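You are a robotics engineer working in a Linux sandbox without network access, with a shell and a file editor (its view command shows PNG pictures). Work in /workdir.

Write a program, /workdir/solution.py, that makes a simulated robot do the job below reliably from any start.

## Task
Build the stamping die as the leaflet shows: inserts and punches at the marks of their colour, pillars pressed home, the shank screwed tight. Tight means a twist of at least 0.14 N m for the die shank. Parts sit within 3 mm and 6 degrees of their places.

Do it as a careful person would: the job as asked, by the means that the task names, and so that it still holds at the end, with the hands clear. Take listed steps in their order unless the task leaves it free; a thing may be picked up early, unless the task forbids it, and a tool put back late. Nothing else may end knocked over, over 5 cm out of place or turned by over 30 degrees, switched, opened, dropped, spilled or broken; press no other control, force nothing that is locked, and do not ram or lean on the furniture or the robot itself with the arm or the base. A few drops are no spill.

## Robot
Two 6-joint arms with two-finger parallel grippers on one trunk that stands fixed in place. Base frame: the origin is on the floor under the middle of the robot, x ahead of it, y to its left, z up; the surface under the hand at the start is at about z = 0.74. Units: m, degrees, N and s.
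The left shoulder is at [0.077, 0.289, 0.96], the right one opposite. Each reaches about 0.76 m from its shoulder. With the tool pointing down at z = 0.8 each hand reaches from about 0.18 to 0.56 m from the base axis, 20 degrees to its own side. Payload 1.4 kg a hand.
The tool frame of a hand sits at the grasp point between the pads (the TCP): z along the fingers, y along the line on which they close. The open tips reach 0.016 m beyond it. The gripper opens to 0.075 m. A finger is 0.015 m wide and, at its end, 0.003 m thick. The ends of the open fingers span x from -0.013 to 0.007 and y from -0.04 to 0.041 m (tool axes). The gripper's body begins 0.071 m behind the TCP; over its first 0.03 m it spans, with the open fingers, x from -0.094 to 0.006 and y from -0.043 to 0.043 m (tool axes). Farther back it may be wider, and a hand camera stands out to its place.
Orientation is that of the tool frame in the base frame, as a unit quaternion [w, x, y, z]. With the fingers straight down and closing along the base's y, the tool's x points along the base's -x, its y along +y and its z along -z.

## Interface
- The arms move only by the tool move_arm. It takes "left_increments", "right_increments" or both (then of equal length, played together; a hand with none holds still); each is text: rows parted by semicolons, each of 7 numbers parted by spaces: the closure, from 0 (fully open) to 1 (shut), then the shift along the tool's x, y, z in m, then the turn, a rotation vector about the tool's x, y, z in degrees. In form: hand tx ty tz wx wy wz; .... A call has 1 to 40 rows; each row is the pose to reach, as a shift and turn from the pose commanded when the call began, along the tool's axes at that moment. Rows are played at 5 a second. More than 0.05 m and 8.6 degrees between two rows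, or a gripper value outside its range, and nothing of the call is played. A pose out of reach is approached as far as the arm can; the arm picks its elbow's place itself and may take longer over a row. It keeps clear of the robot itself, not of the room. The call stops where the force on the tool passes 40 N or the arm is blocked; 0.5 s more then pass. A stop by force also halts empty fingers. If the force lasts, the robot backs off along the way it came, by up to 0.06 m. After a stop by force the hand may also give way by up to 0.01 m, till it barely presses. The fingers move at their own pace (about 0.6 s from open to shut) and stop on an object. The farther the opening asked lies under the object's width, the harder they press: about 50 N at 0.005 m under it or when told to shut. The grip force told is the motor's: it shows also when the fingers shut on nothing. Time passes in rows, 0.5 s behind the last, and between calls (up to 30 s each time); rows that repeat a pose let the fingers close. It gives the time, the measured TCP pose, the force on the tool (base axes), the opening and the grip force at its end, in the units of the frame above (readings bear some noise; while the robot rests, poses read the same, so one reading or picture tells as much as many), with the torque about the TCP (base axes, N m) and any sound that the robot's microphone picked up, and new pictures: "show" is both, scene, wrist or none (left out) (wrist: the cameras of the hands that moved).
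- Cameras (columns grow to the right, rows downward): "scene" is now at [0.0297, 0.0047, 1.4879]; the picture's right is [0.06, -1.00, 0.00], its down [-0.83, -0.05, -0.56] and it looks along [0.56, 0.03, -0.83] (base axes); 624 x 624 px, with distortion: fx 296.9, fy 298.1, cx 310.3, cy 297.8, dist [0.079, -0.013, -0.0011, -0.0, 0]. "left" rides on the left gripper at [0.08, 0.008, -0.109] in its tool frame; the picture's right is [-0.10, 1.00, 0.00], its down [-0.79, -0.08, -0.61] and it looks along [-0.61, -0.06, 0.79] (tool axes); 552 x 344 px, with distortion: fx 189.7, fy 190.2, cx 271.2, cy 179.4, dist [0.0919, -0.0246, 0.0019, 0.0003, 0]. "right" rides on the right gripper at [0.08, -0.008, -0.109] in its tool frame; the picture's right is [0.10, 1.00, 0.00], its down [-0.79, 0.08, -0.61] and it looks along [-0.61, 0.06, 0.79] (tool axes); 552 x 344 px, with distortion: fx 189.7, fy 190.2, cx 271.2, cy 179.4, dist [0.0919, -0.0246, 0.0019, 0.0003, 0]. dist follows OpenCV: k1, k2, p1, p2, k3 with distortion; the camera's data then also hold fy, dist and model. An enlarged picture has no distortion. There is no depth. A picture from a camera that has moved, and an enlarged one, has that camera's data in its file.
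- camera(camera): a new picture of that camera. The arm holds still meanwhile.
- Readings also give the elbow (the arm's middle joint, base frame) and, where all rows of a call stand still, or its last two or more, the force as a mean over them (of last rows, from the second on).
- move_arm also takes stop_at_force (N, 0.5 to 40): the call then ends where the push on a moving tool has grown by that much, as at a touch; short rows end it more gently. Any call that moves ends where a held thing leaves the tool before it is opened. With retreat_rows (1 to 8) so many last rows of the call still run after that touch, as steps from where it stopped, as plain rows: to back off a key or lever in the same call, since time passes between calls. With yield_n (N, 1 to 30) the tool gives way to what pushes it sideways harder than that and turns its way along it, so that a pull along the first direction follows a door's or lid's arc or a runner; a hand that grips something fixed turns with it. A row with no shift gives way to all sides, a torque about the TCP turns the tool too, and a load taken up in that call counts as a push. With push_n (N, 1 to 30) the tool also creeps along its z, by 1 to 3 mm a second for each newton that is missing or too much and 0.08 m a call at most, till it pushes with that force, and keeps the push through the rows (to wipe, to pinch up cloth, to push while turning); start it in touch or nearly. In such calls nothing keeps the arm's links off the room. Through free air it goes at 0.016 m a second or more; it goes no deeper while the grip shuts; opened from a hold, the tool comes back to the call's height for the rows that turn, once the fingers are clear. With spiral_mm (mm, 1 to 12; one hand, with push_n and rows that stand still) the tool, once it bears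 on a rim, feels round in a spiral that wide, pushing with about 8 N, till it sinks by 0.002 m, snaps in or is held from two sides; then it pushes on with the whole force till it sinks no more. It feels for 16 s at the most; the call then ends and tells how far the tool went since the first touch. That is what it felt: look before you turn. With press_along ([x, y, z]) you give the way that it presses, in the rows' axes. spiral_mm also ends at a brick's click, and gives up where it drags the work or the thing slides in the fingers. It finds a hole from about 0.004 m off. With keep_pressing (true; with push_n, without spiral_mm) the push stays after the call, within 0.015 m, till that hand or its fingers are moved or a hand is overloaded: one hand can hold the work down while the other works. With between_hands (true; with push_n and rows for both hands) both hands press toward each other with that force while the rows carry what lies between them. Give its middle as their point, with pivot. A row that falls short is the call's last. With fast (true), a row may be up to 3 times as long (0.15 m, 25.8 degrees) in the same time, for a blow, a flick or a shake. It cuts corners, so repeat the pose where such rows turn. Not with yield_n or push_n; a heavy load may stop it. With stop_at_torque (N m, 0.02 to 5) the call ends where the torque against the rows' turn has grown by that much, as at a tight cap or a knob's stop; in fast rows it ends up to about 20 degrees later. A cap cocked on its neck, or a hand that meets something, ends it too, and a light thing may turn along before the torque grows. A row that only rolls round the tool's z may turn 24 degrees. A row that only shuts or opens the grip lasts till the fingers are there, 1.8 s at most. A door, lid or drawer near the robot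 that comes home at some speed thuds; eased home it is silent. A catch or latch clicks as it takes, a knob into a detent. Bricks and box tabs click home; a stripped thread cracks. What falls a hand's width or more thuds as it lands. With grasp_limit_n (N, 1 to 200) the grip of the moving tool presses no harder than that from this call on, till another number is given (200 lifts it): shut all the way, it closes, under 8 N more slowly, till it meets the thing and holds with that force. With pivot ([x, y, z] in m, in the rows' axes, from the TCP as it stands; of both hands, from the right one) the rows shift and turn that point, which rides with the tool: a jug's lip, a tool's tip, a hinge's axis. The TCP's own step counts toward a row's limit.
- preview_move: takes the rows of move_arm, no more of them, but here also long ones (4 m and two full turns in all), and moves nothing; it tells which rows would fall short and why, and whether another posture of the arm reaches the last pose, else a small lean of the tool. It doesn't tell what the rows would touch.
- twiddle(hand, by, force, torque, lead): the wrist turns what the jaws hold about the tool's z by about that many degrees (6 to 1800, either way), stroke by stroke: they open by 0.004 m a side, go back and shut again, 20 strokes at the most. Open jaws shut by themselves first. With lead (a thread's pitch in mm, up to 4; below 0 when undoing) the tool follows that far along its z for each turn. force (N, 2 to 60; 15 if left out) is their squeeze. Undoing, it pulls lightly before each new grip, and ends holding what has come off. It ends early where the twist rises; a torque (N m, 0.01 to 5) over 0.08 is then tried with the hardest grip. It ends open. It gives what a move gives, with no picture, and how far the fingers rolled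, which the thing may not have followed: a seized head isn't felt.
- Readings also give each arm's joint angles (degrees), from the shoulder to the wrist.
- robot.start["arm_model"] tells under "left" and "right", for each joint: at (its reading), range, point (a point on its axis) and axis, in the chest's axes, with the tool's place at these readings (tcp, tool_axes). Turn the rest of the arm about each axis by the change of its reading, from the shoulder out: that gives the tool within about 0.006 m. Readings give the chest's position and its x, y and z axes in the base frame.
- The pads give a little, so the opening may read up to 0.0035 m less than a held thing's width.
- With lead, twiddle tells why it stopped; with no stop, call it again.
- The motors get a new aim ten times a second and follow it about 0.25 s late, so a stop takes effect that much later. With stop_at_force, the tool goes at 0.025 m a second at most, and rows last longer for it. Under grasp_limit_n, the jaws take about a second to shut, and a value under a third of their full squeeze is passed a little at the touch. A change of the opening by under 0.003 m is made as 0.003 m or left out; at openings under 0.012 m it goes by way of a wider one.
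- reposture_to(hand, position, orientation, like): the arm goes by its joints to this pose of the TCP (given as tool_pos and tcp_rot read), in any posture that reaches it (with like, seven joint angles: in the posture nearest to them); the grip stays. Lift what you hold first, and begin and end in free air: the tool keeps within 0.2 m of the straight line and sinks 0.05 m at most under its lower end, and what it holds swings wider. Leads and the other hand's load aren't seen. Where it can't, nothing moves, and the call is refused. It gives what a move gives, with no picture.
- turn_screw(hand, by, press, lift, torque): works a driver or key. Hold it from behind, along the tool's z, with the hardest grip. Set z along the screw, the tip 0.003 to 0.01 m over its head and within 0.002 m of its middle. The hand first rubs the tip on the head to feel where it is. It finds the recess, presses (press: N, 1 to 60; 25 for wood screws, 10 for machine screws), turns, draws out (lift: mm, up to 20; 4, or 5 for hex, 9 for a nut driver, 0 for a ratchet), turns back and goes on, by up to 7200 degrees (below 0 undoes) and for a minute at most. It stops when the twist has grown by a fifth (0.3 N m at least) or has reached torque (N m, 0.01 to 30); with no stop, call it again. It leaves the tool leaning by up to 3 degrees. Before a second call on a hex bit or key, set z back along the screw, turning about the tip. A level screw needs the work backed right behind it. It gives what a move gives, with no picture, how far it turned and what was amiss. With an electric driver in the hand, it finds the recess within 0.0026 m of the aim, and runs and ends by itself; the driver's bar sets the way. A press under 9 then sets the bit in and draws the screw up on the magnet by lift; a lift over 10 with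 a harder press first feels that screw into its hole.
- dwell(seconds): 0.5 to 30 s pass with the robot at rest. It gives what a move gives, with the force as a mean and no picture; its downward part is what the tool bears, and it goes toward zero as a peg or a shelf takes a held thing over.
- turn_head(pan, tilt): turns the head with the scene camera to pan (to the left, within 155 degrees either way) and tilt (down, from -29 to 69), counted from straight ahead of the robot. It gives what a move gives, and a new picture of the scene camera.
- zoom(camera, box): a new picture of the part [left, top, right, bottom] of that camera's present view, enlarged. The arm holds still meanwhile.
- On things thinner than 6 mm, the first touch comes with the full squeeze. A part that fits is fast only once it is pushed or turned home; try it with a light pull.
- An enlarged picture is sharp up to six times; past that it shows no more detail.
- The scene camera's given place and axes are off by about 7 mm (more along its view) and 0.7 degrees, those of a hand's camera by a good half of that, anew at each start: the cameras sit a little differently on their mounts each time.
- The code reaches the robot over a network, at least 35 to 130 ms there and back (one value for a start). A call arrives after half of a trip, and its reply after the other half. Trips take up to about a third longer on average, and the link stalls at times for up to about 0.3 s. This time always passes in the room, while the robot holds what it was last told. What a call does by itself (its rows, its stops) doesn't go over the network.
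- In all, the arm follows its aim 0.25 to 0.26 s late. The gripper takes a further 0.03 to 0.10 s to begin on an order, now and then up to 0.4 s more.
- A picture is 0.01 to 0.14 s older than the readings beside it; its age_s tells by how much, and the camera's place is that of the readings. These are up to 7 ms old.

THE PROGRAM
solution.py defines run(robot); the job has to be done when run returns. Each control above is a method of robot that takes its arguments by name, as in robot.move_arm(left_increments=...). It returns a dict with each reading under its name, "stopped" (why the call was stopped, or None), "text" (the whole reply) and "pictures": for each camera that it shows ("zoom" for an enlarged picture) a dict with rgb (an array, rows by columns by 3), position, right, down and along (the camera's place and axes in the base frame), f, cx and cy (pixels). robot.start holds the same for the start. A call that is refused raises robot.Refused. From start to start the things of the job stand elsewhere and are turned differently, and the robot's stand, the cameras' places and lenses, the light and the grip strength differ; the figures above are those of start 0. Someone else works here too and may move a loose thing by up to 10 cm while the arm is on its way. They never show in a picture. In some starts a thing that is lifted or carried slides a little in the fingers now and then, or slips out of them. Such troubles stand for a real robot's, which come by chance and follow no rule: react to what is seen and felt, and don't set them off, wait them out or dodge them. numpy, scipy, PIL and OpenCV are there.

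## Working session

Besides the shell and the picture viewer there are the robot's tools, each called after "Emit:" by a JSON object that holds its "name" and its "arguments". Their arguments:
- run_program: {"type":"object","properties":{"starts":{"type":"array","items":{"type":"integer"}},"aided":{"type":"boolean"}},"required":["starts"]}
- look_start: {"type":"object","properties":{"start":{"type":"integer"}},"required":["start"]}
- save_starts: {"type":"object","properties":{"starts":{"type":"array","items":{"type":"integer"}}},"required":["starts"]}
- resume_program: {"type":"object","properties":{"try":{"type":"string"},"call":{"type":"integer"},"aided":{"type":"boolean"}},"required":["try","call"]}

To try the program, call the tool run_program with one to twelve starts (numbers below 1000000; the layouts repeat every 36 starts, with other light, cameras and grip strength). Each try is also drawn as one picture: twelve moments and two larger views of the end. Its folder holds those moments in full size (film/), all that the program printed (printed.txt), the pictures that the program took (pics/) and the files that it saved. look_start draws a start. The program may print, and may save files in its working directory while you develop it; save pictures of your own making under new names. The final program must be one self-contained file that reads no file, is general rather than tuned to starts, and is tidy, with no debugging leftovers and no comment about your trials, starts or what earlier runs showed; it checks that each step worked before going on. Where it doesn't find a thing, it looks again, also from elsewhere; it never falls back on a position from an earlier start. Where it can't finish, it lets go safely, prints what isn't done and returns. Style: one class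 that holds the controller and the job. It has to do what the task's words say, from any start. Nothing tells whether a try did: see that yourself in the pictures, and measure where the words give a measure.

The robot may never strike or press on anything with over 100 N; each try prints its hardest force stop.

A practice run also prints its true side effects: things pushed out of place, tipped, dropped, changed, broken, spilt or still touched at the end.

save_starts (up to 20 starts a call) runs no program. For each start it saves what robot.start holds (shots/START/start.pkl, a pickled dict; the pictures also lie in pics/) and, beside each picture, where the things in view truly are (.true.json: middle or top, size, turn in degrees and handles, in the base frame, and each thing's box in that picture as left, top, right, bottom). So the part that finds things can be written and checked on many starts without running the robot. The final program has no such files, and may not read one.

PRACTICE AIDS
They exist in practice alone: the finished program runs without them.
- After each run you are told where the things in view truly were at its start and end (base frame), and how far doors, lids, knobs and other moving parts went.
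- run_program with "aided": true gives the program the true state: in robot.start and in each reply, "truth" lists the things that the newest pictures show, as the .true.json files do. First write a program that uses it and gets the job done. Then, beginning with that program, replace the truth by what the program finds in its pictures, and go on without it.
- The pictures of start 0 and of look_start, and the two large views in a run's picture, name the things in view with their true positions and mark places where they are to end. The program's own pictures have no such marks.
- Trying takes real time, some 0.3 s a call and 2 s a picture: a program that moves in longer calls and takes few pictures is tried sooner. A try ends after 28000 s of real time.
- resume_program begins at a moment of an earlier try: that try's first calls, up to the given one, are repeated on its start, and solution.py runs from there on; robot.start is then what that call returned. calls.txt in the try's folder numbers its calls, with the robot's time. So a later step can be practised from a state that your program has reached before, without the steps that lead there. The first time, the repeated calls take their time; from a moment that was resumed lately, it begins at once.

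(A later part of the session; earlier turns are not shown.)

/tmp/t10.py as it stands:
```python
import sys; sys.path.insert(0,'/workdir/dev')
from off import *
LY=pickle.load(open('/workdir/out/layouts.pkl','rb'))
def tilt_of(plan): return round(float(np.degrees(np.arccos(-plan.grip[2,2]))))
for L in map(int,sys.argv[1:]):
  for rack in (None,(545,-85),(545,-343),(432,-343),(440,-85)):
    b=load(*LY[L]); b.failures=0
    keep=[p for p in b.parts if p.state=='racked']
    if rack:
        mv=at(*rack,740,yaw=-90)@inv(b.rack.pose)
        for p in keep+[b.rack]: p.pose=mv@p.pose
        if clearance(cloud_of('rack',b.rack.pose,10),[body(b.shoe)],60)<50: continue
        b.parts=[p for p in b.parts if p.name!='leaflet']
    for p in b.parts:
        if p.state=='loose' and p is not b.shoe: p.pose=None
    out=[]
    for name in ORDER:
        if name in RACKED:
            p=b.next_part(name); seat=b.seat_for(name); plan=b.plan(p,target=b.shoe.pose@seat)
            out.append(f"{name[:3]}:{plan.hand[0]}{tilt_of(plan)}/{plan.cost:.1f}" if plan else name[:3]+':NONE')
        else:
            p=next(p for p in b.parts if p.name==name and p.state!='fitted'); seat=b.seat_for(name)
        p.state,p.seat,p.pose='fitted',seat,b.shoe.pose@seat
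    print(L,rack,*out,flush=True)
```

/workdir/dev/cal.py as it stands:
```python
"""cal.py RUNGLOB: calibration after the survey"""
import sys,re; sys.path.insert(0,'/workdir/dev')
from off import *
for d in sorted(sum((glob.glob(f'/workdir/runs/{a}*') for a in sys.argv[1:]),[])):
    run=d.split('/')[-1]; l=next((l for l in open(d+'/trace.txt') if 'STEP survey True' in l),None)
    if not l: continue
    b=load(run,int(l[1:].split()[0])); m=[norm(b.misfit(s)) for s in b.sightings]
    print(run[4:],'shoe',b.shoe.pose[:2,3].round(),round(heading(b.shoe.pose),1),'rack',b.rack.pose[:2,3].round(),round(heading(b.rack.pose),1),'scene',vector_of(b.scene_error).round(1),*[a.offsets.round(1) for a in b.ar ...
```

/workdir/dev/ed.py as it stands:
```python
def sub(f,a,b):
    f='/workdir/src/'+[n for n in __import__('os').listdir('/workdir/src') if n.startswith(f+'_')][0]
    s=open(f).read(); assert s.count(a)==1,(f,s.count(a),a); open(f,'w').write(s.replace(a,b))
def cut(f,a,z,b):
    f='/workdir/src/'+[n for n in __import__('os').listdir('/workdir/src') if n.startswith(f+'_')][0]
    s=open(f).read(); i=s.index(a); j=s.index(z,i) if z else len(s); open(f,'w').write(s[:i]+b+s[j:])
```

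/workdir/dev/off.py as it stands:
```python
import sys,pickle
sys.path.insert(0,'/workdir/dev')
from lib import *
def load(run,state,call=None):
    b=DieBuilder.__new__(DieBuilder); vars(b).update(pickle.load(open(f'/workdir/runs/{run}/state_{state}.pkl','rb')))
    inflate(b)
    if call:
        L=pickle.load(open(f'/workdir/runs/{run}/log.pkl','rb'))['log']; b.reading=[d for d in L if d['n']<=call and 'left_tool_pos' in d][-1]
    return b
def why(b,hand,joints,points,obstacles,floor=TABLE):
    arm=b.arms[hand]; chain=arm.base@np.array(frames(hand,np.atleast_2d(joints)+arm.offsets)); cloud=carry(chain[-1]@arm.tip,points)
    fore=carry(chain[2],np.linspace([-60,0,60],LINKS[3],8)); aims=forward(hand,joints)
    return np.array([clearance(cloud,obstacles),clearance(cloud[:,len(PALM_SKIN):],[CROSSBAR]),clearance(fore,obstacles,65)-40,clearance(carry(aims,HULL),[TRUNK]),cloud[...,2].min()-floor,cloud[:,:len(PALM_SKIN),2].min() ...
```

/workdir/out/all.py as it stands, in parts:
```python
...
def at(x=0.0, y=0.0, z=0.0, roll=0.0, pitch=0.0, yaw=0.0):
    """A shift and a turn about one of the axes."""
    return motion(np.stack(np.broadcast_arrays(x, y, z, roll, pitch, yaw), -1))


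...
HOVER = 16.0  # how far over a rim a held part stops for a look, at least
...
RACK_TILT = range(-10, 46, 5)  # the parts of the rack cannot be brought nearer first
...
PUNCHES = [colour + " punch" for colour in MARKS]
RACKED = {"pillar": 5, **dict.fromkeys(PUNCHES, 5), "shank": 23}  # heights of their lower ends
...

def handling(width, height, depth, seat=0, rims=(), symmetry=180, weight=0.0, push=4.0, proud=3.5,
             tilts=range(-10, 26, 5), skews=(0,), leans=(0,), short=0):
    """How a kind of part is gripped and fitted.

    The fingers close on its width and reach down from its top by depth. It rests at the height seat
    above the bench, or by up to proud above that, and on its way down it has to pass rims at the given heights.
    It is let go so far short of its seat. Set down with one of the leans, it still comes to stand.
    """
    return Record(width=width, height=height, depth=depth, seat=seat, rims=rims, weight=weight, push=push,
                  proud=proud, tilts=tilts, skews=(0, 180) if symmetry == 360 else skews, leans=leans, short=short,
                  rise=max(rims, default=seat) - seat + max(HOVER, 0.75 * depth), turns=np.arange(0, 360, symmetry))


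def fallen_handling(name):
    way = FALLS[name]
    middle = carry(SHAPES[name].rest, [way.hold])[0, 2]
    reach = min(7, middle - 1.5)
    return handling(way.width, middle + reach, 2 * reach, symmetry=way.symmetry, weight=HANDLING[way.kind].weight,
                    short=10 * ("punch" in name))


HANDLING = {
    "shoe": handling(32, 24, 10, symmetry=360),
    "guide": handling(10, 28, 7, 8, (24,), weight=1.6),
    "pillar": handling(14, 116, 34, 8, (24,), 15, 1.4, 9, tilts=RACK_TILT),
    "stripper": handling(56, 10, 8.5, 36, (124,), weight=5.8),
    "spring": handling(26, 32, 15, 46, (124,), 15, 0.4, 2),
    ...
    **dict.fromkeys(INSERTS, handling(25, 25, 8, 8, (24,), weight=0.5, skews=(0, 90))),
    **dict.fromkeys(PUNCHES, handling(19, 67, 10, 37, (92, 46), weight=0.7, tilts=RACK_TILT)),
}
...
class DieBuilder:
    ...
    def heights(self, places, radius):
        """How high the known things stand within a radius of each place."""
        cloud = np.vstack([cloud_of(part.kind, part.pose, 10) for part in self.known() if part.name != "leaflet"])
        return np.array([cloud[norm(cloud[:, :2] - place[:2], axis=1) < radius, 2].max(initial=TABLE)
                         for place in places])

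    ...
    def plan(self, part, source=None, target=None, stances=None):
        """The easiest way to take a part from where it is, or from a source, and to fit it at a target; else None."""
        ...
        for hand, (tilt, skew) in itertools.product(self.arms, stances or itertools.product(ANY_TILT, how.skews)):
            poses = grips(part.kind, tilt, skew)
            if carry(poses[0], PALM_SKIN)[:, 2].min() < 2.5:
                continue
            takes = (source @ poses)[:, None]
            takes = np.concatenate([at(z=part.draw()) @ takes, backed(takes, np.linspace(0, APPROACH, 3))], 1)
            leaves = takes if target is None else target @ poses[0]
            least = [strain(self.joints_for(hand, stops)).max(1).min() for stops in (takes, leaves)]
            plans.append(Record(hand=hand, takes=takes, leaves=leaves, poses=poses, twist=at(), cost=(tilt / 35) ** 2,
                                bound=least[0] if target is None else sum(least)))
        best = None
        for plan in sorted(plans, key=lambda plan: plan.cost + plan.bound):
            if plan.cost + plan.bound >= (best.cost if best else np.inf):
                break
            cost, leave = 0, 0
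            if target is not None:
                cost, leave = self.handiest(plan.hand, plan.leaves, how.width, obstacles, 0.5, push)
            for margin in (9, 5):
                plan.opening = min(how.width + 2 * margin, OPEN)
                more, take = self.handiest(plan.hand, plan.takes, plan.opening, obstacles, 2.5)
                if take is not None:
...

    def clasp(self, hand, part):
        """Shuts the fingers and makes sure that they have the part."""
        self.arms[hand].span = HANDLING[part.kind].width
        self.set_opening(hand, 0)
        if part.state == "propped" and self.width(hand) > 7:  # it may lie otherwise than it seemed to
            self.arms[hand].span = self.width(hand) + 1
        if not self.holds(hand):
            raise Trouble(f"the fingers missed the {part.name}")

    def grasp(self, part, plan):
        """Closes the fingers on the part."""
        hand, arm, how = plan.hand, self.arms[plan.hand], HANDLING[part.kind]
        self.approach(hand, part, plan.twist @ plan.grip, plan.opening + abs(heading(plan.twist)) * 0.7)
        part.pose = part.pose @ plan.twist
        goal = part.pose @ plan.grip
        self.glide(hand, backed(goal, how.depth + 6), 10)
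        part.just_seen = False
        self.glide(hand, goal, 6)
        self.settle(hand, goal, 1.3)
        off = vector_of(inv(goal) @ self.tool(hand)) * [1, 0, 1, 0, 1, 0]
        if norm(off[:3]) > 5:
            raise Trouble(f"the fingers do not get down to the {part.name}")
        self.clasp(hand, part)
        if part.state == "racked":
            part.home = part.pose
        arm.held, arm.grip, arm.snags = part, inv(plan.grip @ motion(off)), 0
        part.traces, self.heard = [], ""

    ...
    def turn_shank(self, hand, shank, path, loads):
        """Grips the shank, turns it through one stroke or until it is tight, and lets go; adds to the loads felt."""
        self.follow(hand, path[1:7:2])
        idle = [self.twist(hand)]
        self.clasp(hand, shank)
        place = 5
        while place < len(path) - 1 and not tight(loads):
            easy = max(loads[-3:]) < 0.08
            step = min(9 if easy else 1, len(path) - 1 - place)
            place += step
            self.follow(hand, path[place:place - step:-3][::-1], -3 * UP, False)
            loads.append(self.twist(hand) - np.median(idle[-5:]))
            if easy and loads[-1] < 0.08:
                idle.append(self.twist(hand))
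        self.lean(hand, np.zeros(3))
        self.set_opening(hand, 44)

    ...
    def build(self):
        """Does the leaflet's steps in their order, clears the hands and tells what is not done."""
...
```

```bash
cd /workdir; grep -n "\.width\b\|skews\|\.span" src/*.py | grep -v "self.width(" ; cat dev/trace.py | head -80
```

```text
src/d_robot.py:12:RIGHTING = ((50, 0), (-40, 180))  # tilts and skews of grips that leave room for a quarter turn
src/d_robot.py:39:             tilts=range(-10, 26, 5), skews=(0,), leans=(0,), short=0):
src/d_robot.py:47:                  proud=proud, tilts=tilts, skews=(0, 180) if symmetry == 360 else skews, leans=leans, short=short,
src/d_robot.py:55:    return handling(way.width, middle + reach, 2 * reach, symmetry=way.symmetry, weight=HANDLING[way.kind].weight,
src/d_robot.py:69:    **dict.fromkeys(INSERTS, handling(25, 25, 8, 8, (24,), weight=0.5, skews=(0, 90))),
src/d_robot.py:328:            return np.vstack([self.hand_skin(hand, arm.span), cloud_of(arm.held.kind, arm.grip, 7)])
src/e_look.py:169:            part = min(loose, key=lambda part: norm(part.pose[:2, 3] - place) - 3 * HANDLING[part.kind].width)
src/f_handle.py:23:            stances = stances or [(tilt, skew) for tilt in how.tilts for skew in how.skews if skew != 90]
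src/f_handle.py:26:        for hand, (tilt, skew) in itertools.product(self.arms, stances or itertools.product(ANY_TILT, how.skews)):
src/f_handle.py:42:                cost, leave = self.handiest(plan.hand, plan.leaves, how.width, obstacles, 0.5, push)
src/f_handle.py:44:                plan.opening = min(how.width + 2 * margin, OPEN)
src/f_handle.py:104:        self.arms[hand].span = HANDLING[part.kind].width
src/f_handle.py:154:        self.set_opening(hand, arm.span + SLACK)
src/f_handle.py:186:                    _, best = self.handiest(hand, stops[easy], arm.span, self.obstacles(), 1.0)
src/f_handle.py:314:            _, best = self.handiest(hand, at(z=[0, DRAW]) @ goals[:, None], arm.span, self.obstacles(), 0.5)
src/f_handle.py:343:        gap = carry(pose, self.hand_skin(hand, arm.span))[:, 2].min() - TABLE - 3
def _g(b,r,F,h,goal,pace=8,force=None,free=True): return (' ',b.miss(h,goal).round(1),'' if free else 'C',round(b.tool(h)[2,3]-740,1))
traced('glide',_g)
traced('lean',lambda b,r,F,h,f:(f,b.tool(h)[:3,3].round(1),b.reading[h+'_contact_force']))
traced('take',lambda b,r,F,p,**k:r and (p.kind,r.hand,'cost',r.cost,'tilt',round(np.degrees(np.arccos(-r.grip[2,2]))),'open',r.opening))
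traced('find_closely',lambda b,r,F,h,p:(p.kind,p.pose[:3,3].round(1),[round(f['support'],2) for f in F]))
traced('landing',lambda b,r,F,h,*a,**k:(b.arms[h].held.kind,(r@b.arms[h].grip)[:3,3].round(),b.joints_for(h,r).round()))
traced('turn_over',lambda b,r,F,p:(p.kind,r))
traced('check_ground',lambda *a:None)
traced('grasp',lambda b,r,F,p,pl:(p.kind,'w',b.width(pl.hand)))
traced('see_grip',lambda b,r,F,*a,**k:fs(F))
traced('travel',lambda b,r,F,h,g:(' ',b.miss(h,g).round(1),''))
traced('see_die',lambda b,r,F,*a,**k:fs(F))
traced('enter',lambda b,r,F,h,g,ht:(b.arms[h].held.kind,h,None if r is None else (inv(g)@r)[:3,3].round(1)))
traced('seated',lambda b,r,F,h,p,*a,**k:(p.kind,r,*fs(F[1:])))
traced('shoe_way',lambda b,r,F:(b.shoe.pose[:2,3].round(),r.target[:2,3].round(),r.cost,[p.kind for p in r.blocking]))
traced('plan_pickup',lambda b,r,F,p:(p.kind,'twist_for',r and vector_of(r.twist)[3:].round()) if not r or abs(vector_of(r.twist)).max()>1 else None)
traced('shove',lambda b,r,F,p:(p.kind,None if p.pose is None else p.pose[:2,3].round()))
traced('put_away',lambda b,r,F,h:(h,))
for _n in('play','mount','pick_up'): traced(_n,lambda *a,**k:None)
def _press(b,r,F,h,g):
    arm=b.arms[h]; p=arm.held; o=[p.kind,r,repr(b.heard),-arm.force[2],b.miss(h,g,arm.grip[:3,3]).round(1)]
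    if G.diag:
        sh=SHAPES[p.kind]; v=b.look_at_die(h,(sh,b.tool(h)@arm.grip)); T=b.tool(h,v.source)
        f=_align(v,[body(q) for q in b.assembly()],[(sh,T@arm.grip)]+v.own,b.shoe.pose@at(z=40),(2.5,2.5,2.5,.6,.6,.5))
        seat=f.move@b.shoe.pose@p.seat; ah=unit(T[:3,0]*[1,1,0]); e=(T@arm.grip-seat)[:3,3]
        o+=['DIAG',h,np.array([e@ah,e@np.cross(UP,ah),e[2]]).round(1),'rot',vector_of(inv(seat)@T@arm.grip)[3:].round(1),round(f.support,2)]
    return o
G.diag=True
traced('press',_press)
traced('read_marks',lambda b,r,F,v:(r,b.stations))
traced('overlook',lambda b,r,F:([p.kind for p in b.parts if p.pose is None],[p.kind for p in b.parts if p.state=='racked']))
traced('review',lambda b,r,F:([p.kind for p in b.parts if p.pose is None],[(p.kind,p.pose[:2,3].round()) for p in b.parts if p.pose is not None and p.kind in FALLS],*fs(F[:1]),len(F)))
traced('seek',lambda b,r,F,ps:([p.kind for p in ps if p.pose is None],len(F)))
traced('turn_shank',lambda b,r,F,h,s,p,l:(len(p),np.round(l[-14:],2)))
traced('free_hands',lambda b,r,F:())
traced('regain',lambda b,r,F,h:(h,b.arms[h].lost))
_att=DieBuilder.attempt
def _attempt(b,step,*a):
    r=_att(b,step,*a); tr('== STEP',step.__name__,*a,r,'fail',b.failures); checkpoint(); return r
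DieBuilder.attempt=_attempt
for _n in ('fit_part','survey','bring_shoe','tighten','free_hands','review'):
    def _w(f):
        def g(b,*a,**k):
            try: return f(b,*a,**k)
            except ValueError as e:
                if not hasattr(e,'told'): e.told=1; traceback.print_exc(file=sys.stdout)
                raise
        g.__name__=_n; return g
    setattr(DieBuilder,_n,_w(getattr(DieBuilder,_n)))
G.diag=False
# ---- injected drops (dev only): G.drops = {name: where}; where in 'on' (over another thing), 'edge', 'any'
G.drops={}; G.rng=np.random.default_rng(int(time.time()*1000)%2**31)
_follow=DieBuilder.follow
def _dropping(b,hand,path,force=None,free=True):
    arm=b.arms[hand]; p=arm.held
    if p and p.name in G.drops and sys._getframe(1).f_code.co_name=='travel' and not b.failures and len(path)>3:
        P=b.tool(hand,path)@arm.grip; obs=b.obstacles(); pts=skin(SHAPES[p.kind],8)
        def gap(pose):
            c=carry(pose,pts); c[:,2]=TABLE+5
            return clearance(c,obs,30)
        g=np.array([gap(q) for q in P]); g[norm(P[:,:2,3]-P[0,:2,3],axis=1)<10]=30
        want=G.drops[p.name]; ok=np.flatnonzero(g<{'on':-2,'edge':12,'any':31}[want])
        if want=='edge': ok=ok[g[ok]>-2]
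        if len(ok):
            k=G.rng.choice(ok); del G.drops[p.name]
            _follow(b,hand,path[:k+1],force,free); b.set_opening(hand,min(arm.span+14,OPEN)); b.set_opening(hand,0)
            tr('DROP',p.name,want,P[k,:3,3].round(),'die',carry(inv(b.shoe.pose),P[k:k+1,:3,3])[0].round()); G.dropped=p.name
            raise Trouble('injected drop')
    return _follow(b,hand,path,force,free)
DieBuilder.follow=_dropping
def _true(name):
    key={'red':'pilot','yellow':'slot','blue':'form','grey':'parting'}; w=name.split(); w[0]=key.get(w[0],w[0]); name={'holder':'punch plate'}.get(name,' '.join(w))
    return [(np.round(np.array(t['centre'])*1000),t['tilt'],t['n']) for k,T in G.truth.items() if name in k for t in T]
traced('hunt',lambda b,r,F,p:(p.kind,p.state,None if p.pose is None else p.pose[:3,3].round(),len(F),'true',_true(p.name)))
_hunt=DieBuilder.hunt
def _h(b,p): checkpoint(); return _hunt(b,p)
DieBuilder.hunt=_h

_pf=DieBuilder.fallen_fits
def _p(b,V,p,place):
```

```bash
cd /workdir; cat > dev/e24.py <<'E'
from ed import *
cut('d','def handling(','def fallen_handling','''def handling(width, height, depth, seat=0, rims=(), symmetry=180, weight=0.0, push=4.0, proud=3.5,
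             tilts=range(-10, 26, 5), across=None, leans=(0,), short=0):
    """How a kind of part is gripped and fitted.

    The fingers close on its width, or with a skew of 90 degrees across that, and reach down from its top by depth.
    It rests at the height seat above the bench, or by up to proud above that, and on its way down it has to pass
    rims at the given heights. It is let go so far short of its seat. Set down with one of the leans, it still stands.
    """
    return Record(width=width, height=height, depth=depth, seat=seat, rims=rims, weight=weight, push=push,
                  proud=proud, tilts=tilts, across=across, leans=leans, short=short, turns=np.arange(0, 360, symmetry),
                  skews=(0, 90) if across else (0, 180) if symmetry == 360 else (0,),
                  rise=max(rims, default=seat) - seat + max(HOVER, 0.75 * depth))


''')
sub('d','weight=0.5, skews=(0, 90))','weight=0.5, across=21)')
sub('d','weight=0.7, tilts=RACK_TILT)','weight=0.7, tilts=RACK_TILT, across=15)')
sub('f','''            stances = stances or [(tilt, skew) for tilt in how.tilts for skew in how.skews if skew != 90]
''','''            skews = [skew for skew in how.skews if skew != 90 or part.name in RACKED]
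            stances = stances or itertools.product(how.tilts, skews)
''')
sub('f','''            plans.append(Record(hand=hand, takes=takes, leaves=leaves, poses=poses, twist=at(), cost=(tilt / 35) ** 2,
                                bound=least[0] if target is None else sum(least)))
''','''            plans.append(Record(hand=hand, takes=takes, leaves=leaves, poses=poses, twist=at(),
                                span=how.across if skew == 90 else how.width,
                                cost=(tilt / 35) ** 2 + 1.5 * (skew == 90 and target is not None),
                                bound=least[0] if target is None else sum(least)))
''')
sub('f','plan.leaves, how.width, obstacles','plan.leaves, plan.span, obstacles')
sub('f','min(how.width + 2 * margin','min(plan.span + 2 * margin')
sub('f','''    def clasp(self, hand, part):
        """Shuts the fingers and makes sure that they have the part."""
        self.arms[hand].span = HANDLING[part.kind].width
''','''    def clasp(self, hand, part, span):
        """Shuts the fingers and makes sure that they have the part, which is that wide between them."""
        self.arms[hand].span = span
''')
sub('f','self.clasp(hand, part)\n','self.clasp(hand, part, plan.span)\n')
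sub('g','self.clasp(hand, shank)','self.clasp(hand, shank, HANDLING["shank"].width)')
E
cd dev; python3 e24.py; cd ..; python3 dev/lib.py; sed -i 's/^def tilt_of.*/def tilt_of(plan): return str(round(float(np.degrees(np.arccos(-plan.grip[2,2])))))+("X" if plan.span==15 else "")\nif os.environ.get("F"):\n    for n in PUNCHES: HANDLING[n].skews=(90,)/; s/^import sys;/import sys,os;/; s/for rack in (None.*/for rack in (None,(545,-85),(560,-250)):/' /tmp/t10.py; (timeout 550 python3 /tmp/t10.py 19 17 0 3 8 > /tmp/a.txt & F=1 timeout 550 python3 /tmp/t10.py 19 17 0 3 8 13 20 4 7 9 23 > /tmp/b.txt; wait); cat /tmp/a.txt; echo; cat /tmp/b.txt
```

```text
19 None pil:l30/0.9 pil:r30/0.8 red:r20X/1.9 yel:r25X/2.0 blu:r15X/1.8 gre:r20X/1.9 sha:r15/0.6
19 (545, -85) pil:l30/0.7 pil:l30/0.8 red:r35/1.3 yel:r40/1.8 blu:r30/1.3 gre:r35/1.5 sha:r15/0.6
19 (560, -250) pil:r25/0.8 pil:r20/0.5 red:r15X/1.7 yel:r20X/1.9 blu:r15X/1.7 gre:r15X/1.7 sha:r15/0.6
17 None pil:l25/0.7 pil:r30/0.7 red:r20/0.5 yel:r30/1.0 blu:r15/0.3 gre:r25/0.7 sha:r10/0.4
17 (545, -85) pil:l30/0.8 pil:r30/0.9 red:r25/0.9 yel:r40/1.6 blu:r20/0.7 gre:r35/1.2 sha:r10/0.5
17 (560, -250) pil:r25/0.7 pil:r20/0.4 red:r5/1.3 yel:r30/1.5 blu:r15/1.4 gre:r20/1.7 sha:r15/0.6
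0 None pil:r20/0.5 pil:r15/0.3 red:r10/0.5 yel:r15/0.5 blu:r5/0.3 gre:r10/0.4 sha:r5/0.4
0 (545, -85) pil:r35/1.0 pil:l30/0.7 red:r25/0.9 yel:r40/1.5 blu:r25/0.7 gre:r30/1.2 sha:r10/0.5
0 (560, -250) pil:r25/0.7 pil:r20/0.4 red:r10/1.9 yel:r30/1.5 blu:r5/1.7 gre:r0/1.6 sha:r15/0.6
3 None pil:r10/0.1 pil:r5/0.0 red:r10/0.3 yel:r10/0.2 blu:r10/0.2 gre:r5/0.2 sha:r5/0.4
3 (545, -85) pil:r35/1.0 pil:l30/0.7 red:r25/0.9 yel:r40/1.5 blu:r25/0.7 gre:r30/1.2 sha:r10/0.4
3 (560, -250) pil:r25/0.6 pil:r20/0.3 red:r15X/1.7 yel:r30/1.6 blu:r15/1.7 gre:r0/1.5 sha:r15/0.6
8 None pil:l20/0.4 pil:l25/0.6 red:r15/0.3 yel:r20/0.6 blu:r10/0.3 gre:r15/0.4 sha:r10/0.4
8 (545, -85) pil:l30/0.8 pil:l30/1.1 red:r30/1.2 yel:r40/1.7 blu:r30/1.1 gre:r35/1.4 sha:r15/0.6
8 (560, -250) pil:r25/0.8 pil:r20/0.5 red:r15X/1.7 yel:r15X/1.8 blu:r15X/1.7 gre:r15X/1.7 sha:r15/0.6

19 None pil:l30/0.9 pil:r30/0.8 red:r20X/1.9 yel:r25X/2.0 blu:r15X/1.8 gre:r20X/1.9 sha:r15/0.6
19 (545, -85) pil:l30/0.7 pil:l30/0.8 red:r20X/1.9 yel:r25X/2.2 blu:r15X/1.7 gre:r25X/2.1 sha:r15/0.6
19 (560, -250) pil:r25/0.8 pil:r20/0.5 red:r15X/1.7 yel:r20X/1.9 blu:r15X/1.7 gre:r15X/1.7 sha:r15/0.6
17 None pil:l25/0.7 pil:r30/0.7 red:r15X/1.7 yel:r25X/2.1 blu:r15X/1.8 gre:r25X/2.1 sha:r10/0.4
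17 (545, -85) pil:l30/0.8 pil:r30/0.9 red:r20X/1.9 yel:r25X/2.2 blu:r15X/1.8 gre:r25X/2.1 sha:r10/0.5
17 (560, -250) pil:r25/0.7 pil:r20/0.4 red:r15X/1.7 yel:r15X/1.8 blu:r15X/1.8 gre:r25X/2.1 sha:r15/0.6
0 None pil:r20/0.5 pil:r15/0.3 red:r20X/2.2 yel:r15X/1.8 blu:r10X/1.7 gre:r10X/1.7 sha:r5/0.4
0 (545, -85) pil:r35/1.0 pil:l30/0.7 red:r20X/2.3 yel:r25X/2.2 blu:r15X/1.8 gre:r20X/2.0 sha:r10/0.5
0 (560, -250) pil:r25/0.7 pil:r20/0.4 red:r20X/2.2 yel:r15X/1.9 blu:r15X/1.8 gre:r15X/1.8 sha:r15/0.6
3 None pil:r10/0.1 pil:r5/0.0 red:r10X/1.6 yel:r10X/1.6 blu:r5X/1.6 gre:r5X/1.5 sha:r5/0.4
3 (545, -85) pil:r35/1.0 pil:l30/0.7 red:r20X/1.9 yel:r25X/2.1 blu:r15X/1.7 gre:r20X/1.9 sha:r10/0.4
3 (560, -250) pil:r25/0.6 pil:r20/0.3 red:r15X/1.7 yel:r15X/1.7 blu:r15X/1.7 gre:r15X/1.7 sha:r15/0.6
8 None pil:l20/0.4 pil:l25/0.6 red:r10X/1.7 yel:r20X/1.9 blu:r10X/1.6 gre:r15X/1.7 sha:r10/0.4
8 (545, -85) pil:l30/0.8 pil:l30/1.1 red:r20X/1.9 yel:r25X/2.3 blu:r15X/1.7 gre:r25X/2.0 sha:r15/0.6
8 (560, -250) pil:r25/0.8 pil:r20/0.5 red:r15X/1.7 yel:r15X/1.8 blu:r15X/1.7 gre:r15X/1.7 sha:r15/0.6
13 None pil:r20/0.4 pil:r15/0.2 red:r5X/1.6 yel:r10X/1.7 blu:r10X/1.8 gre:r20X/2.0 sha:r5/0.4
13 (545, -85) pil:l30/0.8 pil:r30/0.9 red:r20X/1.9 yel:r25X/2.2 blu:r15X/1.8 gre:r20X/2.1 sha:r10/0.5
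13 (560, -250) pil:r25/0.7 pil:r20/0.4 red:r15X/1.8 yel:r15X/1.8 blu:r15X/1.8 gre:r20X/2.0 sha:r15/0.6
20 None pil:r20/0.4 pil:r15/0.2 red:r10X/1.7 yel:r10X/1.6 blu:r5X/1.6 gre:r5X/1.5 sha:r5/0.4
20 (545, -85) pil:r35/1.0 pil:l30/0.7 red:r20X/1.9 yel:r25X/2.1 blu:r15X/1.7 gre:r20X/1.9 sha:r5/0.4
20 (560, -250) pil:r25/0.7 pil:r20/0.3 red:r15X/1.7 yel:r15X/1.7 blu:r15X/1.7 gre:r15X/1.7 sha:r15/0.6
4 None pil:r15/0.2 pil:r10/0.1 red:r10X/1.6 yel:r10X/1.6 blu:r5X/1.6 gre:r5X/1.5 sha:r5/0.4
4 (545, -85) pil:l30/0.8 pil:r35/1.1 red:r20X/1.8 yel:r25X/2.1 blu:r15X/1.7 gre:r20X/1.9 sha:r10/0.5
4 (560, -250) pil:r25/0.7 pil:r20/0.4 red:r15X/1.7 yel:r15X/1.7 blu:r15X/1.7 gre:r15X/1.7 sha:r15/0.6
7 None pil:l25/0.6 pil:r25/0.5 red:r10X/1.6 yel:r15X/1.7 blu:r10X/1.6 gre:r10X/1.6 sha:r10/0.4
7 (545, -85) pil:l30/0.9 pil:r30/0.9 red:r20X/1.8 yel:r25X/2.1 blu:r15X/1.7 gre:r20X/1.9 sha:r10/0.5
7 (560, -250) pil:r25/0.7 pil:r20/0.3 red:r15X/1.7 yel:r15X/1.7 blu:r15X/1.7 gre:r15X/1.7 sha:r15/0.6
9 None pil:r15/0.2 pil:r10/0.1 red:r5X/1.5 yel:r5X/1.6 blu:r10X/1.6 gre:r10X/1.6 sha:r5/0.4
9 (545, -85) pil:r35/1.1 pil:l30/0.7 red:r20X/1.8 yel:r25X/2.1 blu:r15X/1.7 gre:r20X/1.9 sha:r5/0.5
9 (560, -250) pil:r25/0.7 pil:r20/0.3 red:r15X/1.7 yel:r15X/1.7 blu:r15X/1.7 gre:r15X/1.7 sha:r15/0.6
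23 None pil:r25/0.5 pil:r15/0.3 red:r10X/1.6 yel:r10X/1.7 blu:r5X/1.6 gre:r10X/1.6 sha:r5/0.4
23 (545, -85) pil:l30/0.8 pil:r30/0.9 red:r20X/1.9 yel:r25X/2.1 blu:r15X/1.7 gre:r20X/1.9 sha:r5/0.4
23 (560, -250) pil:r25/0.7 pil:r20/0.3 red:r15X/1.7 yel:r15X/1.7 blu:r15X/1.7 gre:r15X/1.7 sha:r15/0.6
```

```bash
cd /workdir; cat > dev/cfg.py <<'E'
def main(b):
    import os
    if int(os.getcwd().split('start')[-1]) in (54,56,61):
        for n in PUNCHES: HANDLING[n].skews=(90,)
    b.build()
E
cat solution.py; python3 dev/lib.py
```

```text
import sys
sys.path.insert(0, '/workdir/dev')
import harness
def run(robot):
    harness.run(robot)
```

Emit:
{"name": "run_program", "arguments": {"starts": [127,163,54,56,61,95]}}

```text
start 127: the program ran to its end; ended at 1375 s after 766 calls; force stops 0; side effects: none; picture: runs/059_start127/film.png
truly, at the start (base frame, m): die shoe middle [0.58, 0.199, 0.752], turned 95.0 degrees; strip guide middle [0.674, 0.542, 0.754], turned 24.0 degrees; die spring middle [0.397, 0.091, 0.756], turned 162.0 degrees; bronze bush middle [0.333, 0.189, 0.751], turned -2.0 degrees; strip guide middle [0.479, 0.452, 0.754], turned 34.0 degrees; die spring middle [0.352, 0.282, 0.756], turned 163.0 degrees; bronze bush middle [0.324, -0.023, 0.751], turned 15.0 degrees; pilot insert middle [0.384, -0.06, 0.752], turned 126.0 degrees; pilot punch middle [0.54, -0.182, 0.778], turned -90.0 degrees; slot insert middle [0.455, -0.05, 0.752], turned 51.0 degrees; slot punch middle [0.54, -0.099, 0.779], turned -90.0 degrees; form insert middle [0.436, -0.11, 0.752], turned 14.0 degrees; form punch middle [0.54, -0.224, 0.778], turned -90.0 degrees; parting insert middle [0.307, -0.141, 0.752], turned -63.0 degrees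; parting punch middle [0.54, -0.14, 0.778], turned -90.0 degrees; stripper plate middle [0.275, 0.45, 0.745], turned -87.0 degrees
truly, at the end (base frame, m): die shoe middle [0.288, 0.057, 0.752], turned 95.0 degrees; strip guide middle [0.266, 0.055, 0.762], turned -85.0 degrees; die spring middle [0.282, 0.123, 0.802], turned 148.0 degrees; bronze bush middle [0.282, 0.123, 0.829], turned -25.0 degrees; strip guide middle [0.31, 0.059, 0.762], turned -85.0 degrees; die spring middle [0.294, -0.008, 0.802], turned 100.0 degrees; bronze bush middle [0.294, -0.009, 0.829], turned 134.0 degrees; pilot insert middle [0.291, 0.019, 0.76], turned 95.0 degrees; pilot punch middle [0.291, 0.018, 0.81], turned -85.0 degrees; slot insert middle [0.29, 0.044, 0.76], turned 95.0 degrees; slot punch middle [0.288, 0.044, 0.81], turned -85.0 degrees; form insert middle [0.287, 0.071, 0.76], turned 95.0 degrees; form punch middle [0.286, 0.07, 0.81], turned -85.0 degrees; parting insert middle [0.284, 0.096, 0.76], turned -85.0 degrees; parting punch middle [0.284, 0.096, 0.81], turned -85.0 degrees; stripper plate middle [0.288, 0.057, 0.781], turned 95.0 degrees
The die is built.
[766 t1375 f473] real 969 cpu 86

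start 163: the program ran to its end; ended at 1396 s after 576 calls; force stops 0; side effects: none; picture: runs/059_start163/film.png
truly, at the start (base frame, m): die shoe middle [0.58, 0.199, 0.752], turned 95.0 degrees; strip guide middle [0.674, 0.542, 0.754], turned 24.0 degrees; die spring middle [0.397, 0.091, 0.756], turned 162.0 degrees; bronze bush middle [0.333, 0.189, 0.751], turned -2.0 degrees; strip guide middle [0.479, 0.452, 0.754], turned 34.0 degrees; die spring middle [0.352, 0.282, 0.756], turned 163.0 degrees; bronze bush middle [0.324, -0.023, 0.751], turned 15.0 degrees; pilot insert middle [0.384, -0.06, 0.752], turned 126.0 degrees; pilot punch middle [0.54, -0.182, 0.778], turned -90.0 degrees; slot insert middle [0.455, -0.05, 0.752], turned 51.0 degrees; slot punch middle [0.54, -0.099, 0.779], turned -90.0 degrees; form insert middle [0.436, -0.11, 0.752], turned 14.0 degrees; form punch middle [0.54, -0.224, 0.778], turned -90.0 degrees; parting insert middle [0.307, -0.141, 0.752], turned -63.0 degrees; parting punch middle [0.54, -0.14, 0.778], turned -90.0 degrees; stripper plate middle [0.275, 0.45, 0.745], turned -87.0 degrees
truly, at the end (base frame, m): die shoe middle [0.294, 0.054, 0.752], turned 95.0 degrees; strip guide middle [0.272, 0.052, 0.762], turned -85.0 degrees; die spring middle [0.428, 0.476, 0.756], turned -151.0 degrees; bronze bush middle [0.385, 0.535, 0.751], turned 60.0 degrees; strip guide middle [0.316, 0.057, 0.762], turned -85.0 degrees; die spring middle [0.352, 0.282, 0.756], turned 163.0 degrees; bronze bush middle [0.265, -0.098, 0.751], turned 13.0 degrees; pilot insert middle [0.297, 0.016, 0.76], turned 95.0 degrees; pilot punch middle [0.54, -0.182, 0.778], turned -90.0 degrees;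 slot insert middle [0.296, 0.042, 0.76], turned 94.0 degrees; slot punch middle [0.54, -0.099, 0.779], turned -90.0 degrees; form insert middle [0.293, 0.067, 0.76], turned 95.0 degrees; form punch middle [0.54, -0.224, 0.778], turned -90.0 degrees; parting insert middle [0.29, 0.094, 0.76], turned -85.0 degrees; parting punch middle [0.54, -0.14, 0.778], turned -90.0 degrees; stripper plate middle [0.275, 0.45, 0.745], turned -87.0 degrees
Not done: pillar, pillar, stripper, spring, spring, bush, bush, holder, red punch, yellow punch, blue punch, grey punch, top plate, shank, tightening the shank
[576 t1396 f2449] real 924 cpu 396

start 54: the program ran to its end; ended at 1426 s after 781 calls; force stops 0; side effects: none; picture: runs/059_start54/film.png
truly, at the start (base frame, m): die shoe middle [0.472, 0.161, 0.752], turned -37.0 degrees; strip guide middle [0.557, 0.375, 0.754], turned 110.0 degrees; die spring middle [0.262, 0.054, 0.756], turned 73.0 degrees; bronze bush middle [0.51, -0.343, 0.751], turned 17.0 degrees; strip guide middle [0.281, 0.259, 0.754], turned -42.0 degrees; die spring middle [0.558, -0.117, 0.756], turned -77.0 degrees; bronze bush middle [0.266, 0.174, 0.751], turned 164.0 degrees; pilot insert middle [0.374, -0.144, 0.752], turned -8.0 degrees; pilot punch middle [0.49, -0.182, 0.778], turned -90.0 degrees; slot insert middle [0.313, 0.034, 0.752], turned 168.0 degrees; slot punch middle [0.49, -0.099, 0.779], turned -90.0 degrees; form insert middle [0.328, -0.166, 0.752], turned 48.0 degrees; form punch middle [0.49, -0.224, 0.778], turned -90.0 degrees; parting insert middle [0.337, -0.011, 0.752], turned -172.0 degrees; parting punch middle [0.49, -0.14, 0.778], turned -90.0 degrees; stripper plate middle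 [0.393, 0.597, 0.745], turned 164.0 degrees
truly, at the end (base frame, m): die shoe middle [0.319, 0.048, 0.752], turned -37.0 degrees; strip guide middle [0.332, 0.066, 0.762], turned -36.0 degrees; die spring middle [0.266, 0.088, 0.802], turned 59.0 degrees; bronze bush middle [0.372, 0.008, 0.829], turned 60.0 degrees; strip guide middle [0.305, 0.03, 0.762], turned -37.0 degrees; die spring middle [0.371, 0.009, 0.802], turned -38.0 degrees; bronze bush middle [0.266, 0.087, 0.829], turned 146.0 degrees; pilot insert middle [0.288, 0.071, 0.76], turned 143.0 degrees; pilot punch middle [0.287, 0.071, 0.81], turned -37.0 degrees; slot insert middle [0.308, 0.056, 0.76], turned 143.0 degrees; slot punch middle [0.308, 0.055, 0.81], turned -35.0 degrees; form insert middle [0.33, 0.04, 0.76], turned 143.0 degrees; form punch middle [0.329, 0.04, 0.81], turned -35.0 degrees; parting insert middle [0.351, 0.025, 0.76], turned 144.0 degrees; parting punch middle [0.35, 0.024, 0.81], turned -37.0 degrees; stripper plate middle [0.319, 0.048, 0.781], turned 143.0 degrees
The die is built.
[781 t1426 f455] real 1000 cpu 83

start 56: the program ran to its end; ended at 1310 s after 726 calls; force stops 0; side effects: none; picture: runs/059_start56/film.png
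truly, at the start (base frame, m): die shoe middle [0.416, 0.225, 0.752], turned -91.0 degrees; strip guide middle [0.514, 0.15, 0.754], turned -69.0 degrees; die spring middle [0.295, -0.151, 0.756], turned 13.0 degrees; bronze bush middle [0.355, -0.102, 0.751], turned -167.0 degrees; strip guide middle [0.254, 0.202, 0.754], turned 161.0 degrees; die spring middle [0.329, 0.052, 0.756], turned 1.0 degrees; bronze bush middle [0.36, -0.155, 0.751], turned -23.0 degrees; pilot insert middle [0.555, -0.112, 0.752], turned 21.0 degrees; pilot punch middle [0.49, -0.182, 0.778], turned -90.0 degrees; slot insert middle [0.233, 0.05, 0.752], turned 112.0 degrees; slot punch middle [0.49, -0.099, 0.779], turned -90.0 degrees; form insert middle [0.371, -0.272, 0.752], turned -42.0 degrees; form punch middle [0.49, -0.224, 0.778], turned -90.0 degrees; parting insert middle [0.275, -0.058, 0.752], turned -97.0 degrees; parting punch middle [0.49, -0.14, 0.778], turned -90.0 degrees; stripper plate middle [0.268, 0.416, 0.745], turned -106.0 degrees
truly, at the end (base frame, m): die shoe middle [0.365, 0.0, 0.752], turned -91.0 degrees; strip guide middle [0.342, 0.0, 0.762], turned -91.0 degrees; die spring middle [0.363, -0.066, 0.802], turned 20.0 degrees; bronze bush middle [0.363, -0.066, 0.829], turned -73.0 degrees; strip guide middle [0.387, -0.001, 0.762], turned 89.0 degrees; die spring middle [0.366, 0.066, 0.802], turned 35.0 degrees; bronze bush middle [0.366, 0.066, 0.829], turned 1.0 degrees; pilot insert middle [0.366, 0.039, 0.76], turned 89.0 degrees; pilot punch middle [0.365, 0.038, 0.81], turned -92.0 degrees; slot insert middle [0.364, 0.013, 0.76], turned 89.0 degrees; slot punch middle [0.364, 0.012, 0.81], turned -92.0 degrees; form insert middle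 [0.364, -0.014, 0.76], turned 89.0 degrees; form punch middle [0.364, -0.014, 0.81], turned -92.0 degrees; parting insert middle [0.363, -0.04, 0.76], turned -91.0 degrees; parting punch middle [0.363, -0.04, 0.81], turned -91.0 degrees; stripper plate middle [0.365, -0.001, 0.781], turned 88.0 degrees
The die is built.
[726 t1310 f422] real 941 cpu 73

start 61: the program ran to its end; ended at 1361 s after 779 calls; force stops 0; side effects: none; picture: runs/059_start61/film.png
truly, at the start (base frame, m): die shoe middle [0.323, 0.124, 0.752], turned 74.0 degrees; strip guide middle [0.554, 0.245, 0.754], turned -98.0 degrees; die spring middle [0.657, -0.183, 0.756], turned 98.0 degrees; bronze bush middle [0.314, -0.24, 0.751], turned 52.0 degrees; strip guide middle [0.568, 0.402, 0.754], turned 85.0 degrees; die spring middle [0.599, -0.026, 0.756], turned -145.0 degrees; bronze bush middle [0.337, -0.305, 0.751], turned 40.0 degrees; pilot insert middle [0.222, -0.143, 0.752], turned -118.0 degrees; pilot punch middle [0.49, -0.232, 0.778], turned -90.0 degrees; slot insert middle [0.423, 0.075, 0.752], turned 2.0 degrees; slot punch middle [0.49, -0.149, 0.779], turned -90.0 degrees; form insert middle [0.295, -0.166, 0.752], turned -4.0 degrees; form punch middle [0.49, -0.274, 0.778], turned -90.0 degrees; parting insert middle [0.268, -0.043, 0.752], turned -51.0 degrees; parting punch middle [0.49, -0.19, 0.778], turned -90.0 degrees; stripper plate middle [0.261, 0.43, 0.745], turned -81.0 degrees
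truly, at the end (base frame, m): die shoe middle [0.304, 0.049, 0.752], turned 74.0 degrees; strip guide middle [0.325, 0.042, 0.762], turned -106.0 degrees; bronze bush middle [0.286, -0.014, 0.829], turned 83.0 degrees; strip guide middle [0.283, 0.054, 0.762], turned 74.0 degrees; die spring middle [0.286, -0.014, 0.802], turned -130.0 degrees; bronze bush middle [0.323, 0.112, 0.829], turned 104.0 degrees; pilot insert middle [0.294, 0.012, 0.76], turned -106.0 degrees; pilot punch middle [0.293, 0.011, 0.81], turned -106.0 degrees; slot insert middle [0.301, 0.036, 0.76], turned -107.0 degrees; slot punch middle [0.3, 0.036, 0.81], turned -106.0 degrees; form insert middle [0.308, 0.062, 0.76], turned 75.0 degrees; form punch middle [0.308, 0.061, 0.81], turned -106.0 degrees; parting insert middle [0.315, 0.086, 0.76], turned -105.0 degrees; parting punch middle [0.315, 0.086, 0.81], turned -106.0 degrees; stripper plate middle [0.304, 0.048, 0.781], turned 74.0 degrees; punch plate middle [0.305, 0.049, 0.827], turned -106.0 degrees
The die is built.
[779 t1361 f503] real 989 cpu 91

start 95: the program ran to its end; ended at 1376 s after 801 calls; force stops 0; side effects: none; picture: runs/059_start95/film.png
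truly, at the start (base frame, m): die shoe middle [0.41, 0.185, 0.752], turned -80.0 degrees; strip guide middle [0.567, 0.28, 0.754], turned -153.0 degrees; die spring middle [0.379, -0.201, 0.756], turned 80.0 degrees; bronze bush middle [0.361, -0.269, 0.751], turned 74.0 degrees; strip guide middle [0.729, 0.414, 0.754], turned -47.0 degrees; die spring middle [0.324, -0.052, 0.756], turned -144.0 degrees; bronze bush middle [0.716, -0.187, 0.751], turned 131.0 degrees; pilot insert middle [0.407, -0.148, 0.752], turned -62.0 degrees; pilot punch middle [0.54, -0.232, 0.778], turned -90.0 degrees; slot insert middle [0.481, -0.05, 0.752], turned -94.0 degrees; slot punch middle [0.54, -0.149, 0.779], turned -90.0 degrees; form insert middle [0.468, -0.239, 0.752], turned -162.0 degrees; form punch middle [0.54, -0.274, 0.778], turned -90.0 degrees; parting insert middle [0.425, -0.023, 0.752], turned -49.0 degrees; parting punch middle [0.54, -0.19, 0.778], turned -90.0 degrees; stripper plate middle [0.303, 0.314, 0.745], turned -88.0 degrees
truly, at the end (base frame, m): die shoe middle [0.303, 0.04, 0.752], turned -81.0 degrees; strip guide middle [0.281, 0.037, 0.762], turned 99.0 degrees; die spring middle [0.313, -0.025, 0.802], turned 114.0 degrees; bronze bush middle [0.292, 0.105, 0.829], turned 135.0 degrees; die spring middle [0.292, 0.106, 0.802], turned -133.0 degrees; pilot insert middle [0.296, 0.079, 0.76], turned 99.0 degrees; pilot punch middle [0.296, 0.078, 0.81], turned -81.0 degrees; slot insert middle [0.301, 0.053, 0.76], turned -82.0 degrees; form insert middle [0.305, 0.027, 0.76], turned -81.0 degrees; form punch middle [0.304, 0.027, 0.81], turned -81.0 degrees; parting insert middle [0.309, 0.002, 0.76], turned -81.0 degrees; parting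 punch middle [0.309, 0.001, 0.81], turned -80.0 degrees; stripper plate middle [0.303, 0.04, 0.781], turned 99.0 degrees; punch plate middle [0.303, 0.04, 0.827], turned 99.0 degrees; top plate middle [0.303, 0.04, 0.851], turned 99.0 degrees; guide pillar middle [0.292, 0.105, 0.806], turned -80.0 degrees
The die is built.
[801 t1376 f480] real 920 cpu 90
```

```bash
cd /workdir; dev/sm 059 170 30; python3 dev/cal.py 059
```

```text
== 059_start127 The die is built. [766 t1375 f473] real 969 cpu 86 
[88] !! find_closely the bush is not where it was
== 059_start163 Not done: pillar, pillar, stripper, spring, spring, bush, bush, holder, red punch, yellow punch, blue punch, grey punch, top plate, shank, tightening 
[148] !! grasp the fingers do not get down to the yellow insert
[193] enter yellow insert right [ 3.3 -0. -0.9]
[329] !! find_closely the pillar is not where it was
[336] !! find_closely the pillar is not where it was
[343] !! find_closely the pillar is not where it was
[350] !! find_closely the pillar is not where it was
[355] review ['pillar'] [] [-0.2 1.9 5.3 0.1 -0.2 -0. ] s0.64 22
[355] leads pillar [[226.0, -480.0]]
[362] PROP propped lying pillar [ 281. -511. 744.] tilt 2 0.98
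[362] PROP propped pillar [ 225. -466. 863.] tilt 22 0.98
[362] hunt pillar loose None 78 true []
[364] !! find_closely the pillar is not where it was
[369] review ['pillar', 'pillar'] [] [-0.2 1.9 5.3 0.1 -0.2 -0. ] s0.64 40
[369] leads pillar [[226.0, -480.0]]
[376] PROP propped lying pillar [ 218. -529. 730.] tilt 2 0.88
[376] PROP propped pillar [ 241. -479. 801.] tilt 19 0.88
[376] hunt pillar loose None 78 true []
[376] leads pillar [[225.0, -510.0]]
[384] PROP propped lying pillar [ 217. -566. 739.] tilt 7 0.86
[384] PROP propped lying pillar [ 213. -569. 752.] tilt 52 0.8
[384] hunt pillar loose None 78 true []
[388] !! find_closely the pillar is not where it was
[393] review ['pillar', 'pillar'] [] [-0.2 1.8 5. 0.1 -0.3 0. ] s0.63 41
[393] leads pillar [[226.0, -480.0], [108.0, -577.0]]
[400] PROP propped lying pillar [ 219. -541. 716.] tilt 4 0.87
[400] PROP propped pillar [ 232. -465. 818.] tilt 5 0.87
[408] PROP propped lying pillar [ 211. -706. 744.] tilt 11 1.12
[408] PROP propped lying pillar [ 212. -736. 744.] tilt 19 1.08
[408] hunt pillar loose None 168 true []
[408] leads pillar [[225.0, -510.0], [106.0, -512.0]]
== 059_start54 The die is built. [781 t1426 f455] real 1000 cpu 83 
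[329] TEXT move_arm stopped in row 4 (left hand): the held thing left the tool; the commanded pose is now the measured one
[593] TEXT move_arm stopped in row 20 (left hand): the held thing left the tool; the commanded pose is now the measured one
== 059_start56 The die is built. [726 t1310 f422] real 941 cpu 73 
== 059_start61 The die is built. [779 t1361 f503] real 989 cpu 91 
[86] TEXT move_arm stopped in row 6 (right hand): the held thing left the tool; the commanded pose is now the measured one
[231] TEXT move_arm stopped in row 11 (left hand): the held thing left the tool; the commanded pose is now the measured one
== 059_start95 The die is built. [801 t1376 f480] real 920 cpu 90 
[211] plan_pickup guide twist_for [ 0. 0. 15.]
[215] !! glide a straight move leaves the arm's reach
[221] plan_pickup guide twist_for [ 0. 0. 15.]
[224] !! find_closely the guide is not where it was
[230] plan_pickup guide twist_for [ 0. 0. 30.]
[593] plan_pickup top plate twist_for None
[623] shove top plate [658. 431.]
start127 shoe [582. 200.] 95.4 rack [ 542. -141.] -90.2 scene [-4.7  1.9 -8.7 -0.3 -0.1 -0.4] [ 0.4  1.5 -1.4  6.3  0.9  1.1] [-0.5  1.  -0.9 -3.4 -0.   1.8] 14 mis 118.8
start163 shoe [583. 201.] 95.6 rack [ 225. -510.] -90.1 scene [ 0.7  2.8 -8.1 -0.5  0.7 -0. ] [ 0.3  1.9 -1.2  5.4  0.4  0.7] [-0.4  1.8 -1.2 -3.8 -0.9  1.4] 15 mis 2.5
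start54 shoe [472. 161.] -36.8 rack [ 491. -140.] -89.9 scene [ -5.3   4.1 -10.1   0.1  -0.3  -0. ] [-0.3  0.4  0.6  1.5 -0.6 -1.1] [-0.1  0.6  0.9  1.  -1.1 -1.4] 15 mis 383.0
start56 shoe [415. 226.] -91.3 rack [ 490. -141.] -90.4 scene [-4.4  2.3 -4.2 -0.3 -0.2  0.2] [ 0.2  0.4  0.6 -0.4  1.8 -0.6] [ 0.7  0.3 -0.1  1.6  2.6  1.6] 15 mis 176.6
start61 shoe [323. 123.] 74.2 rack [ 490. -192.] -90.2 scene [-6.7  8.2 -8.2 -0.  -0.1 -0.2] [ 0.5  0.5  0.1 -2.   2.2 -1. ] [-0.4  1.3 -0.2  1.2 -2.   2.9] 15 mis 3.8
start95 shoe [411. 185.] -80.7 rack [ 541. -192.] -90.5 scene [  1.    7.3 -12.3  -0.5   0.3   0.2] [-0.5  0.7  0.6  4.  -2.3  0.3] [ 0.2  1.   0.1  4.9 -0.4  0.1] 15 mis 183.3
```

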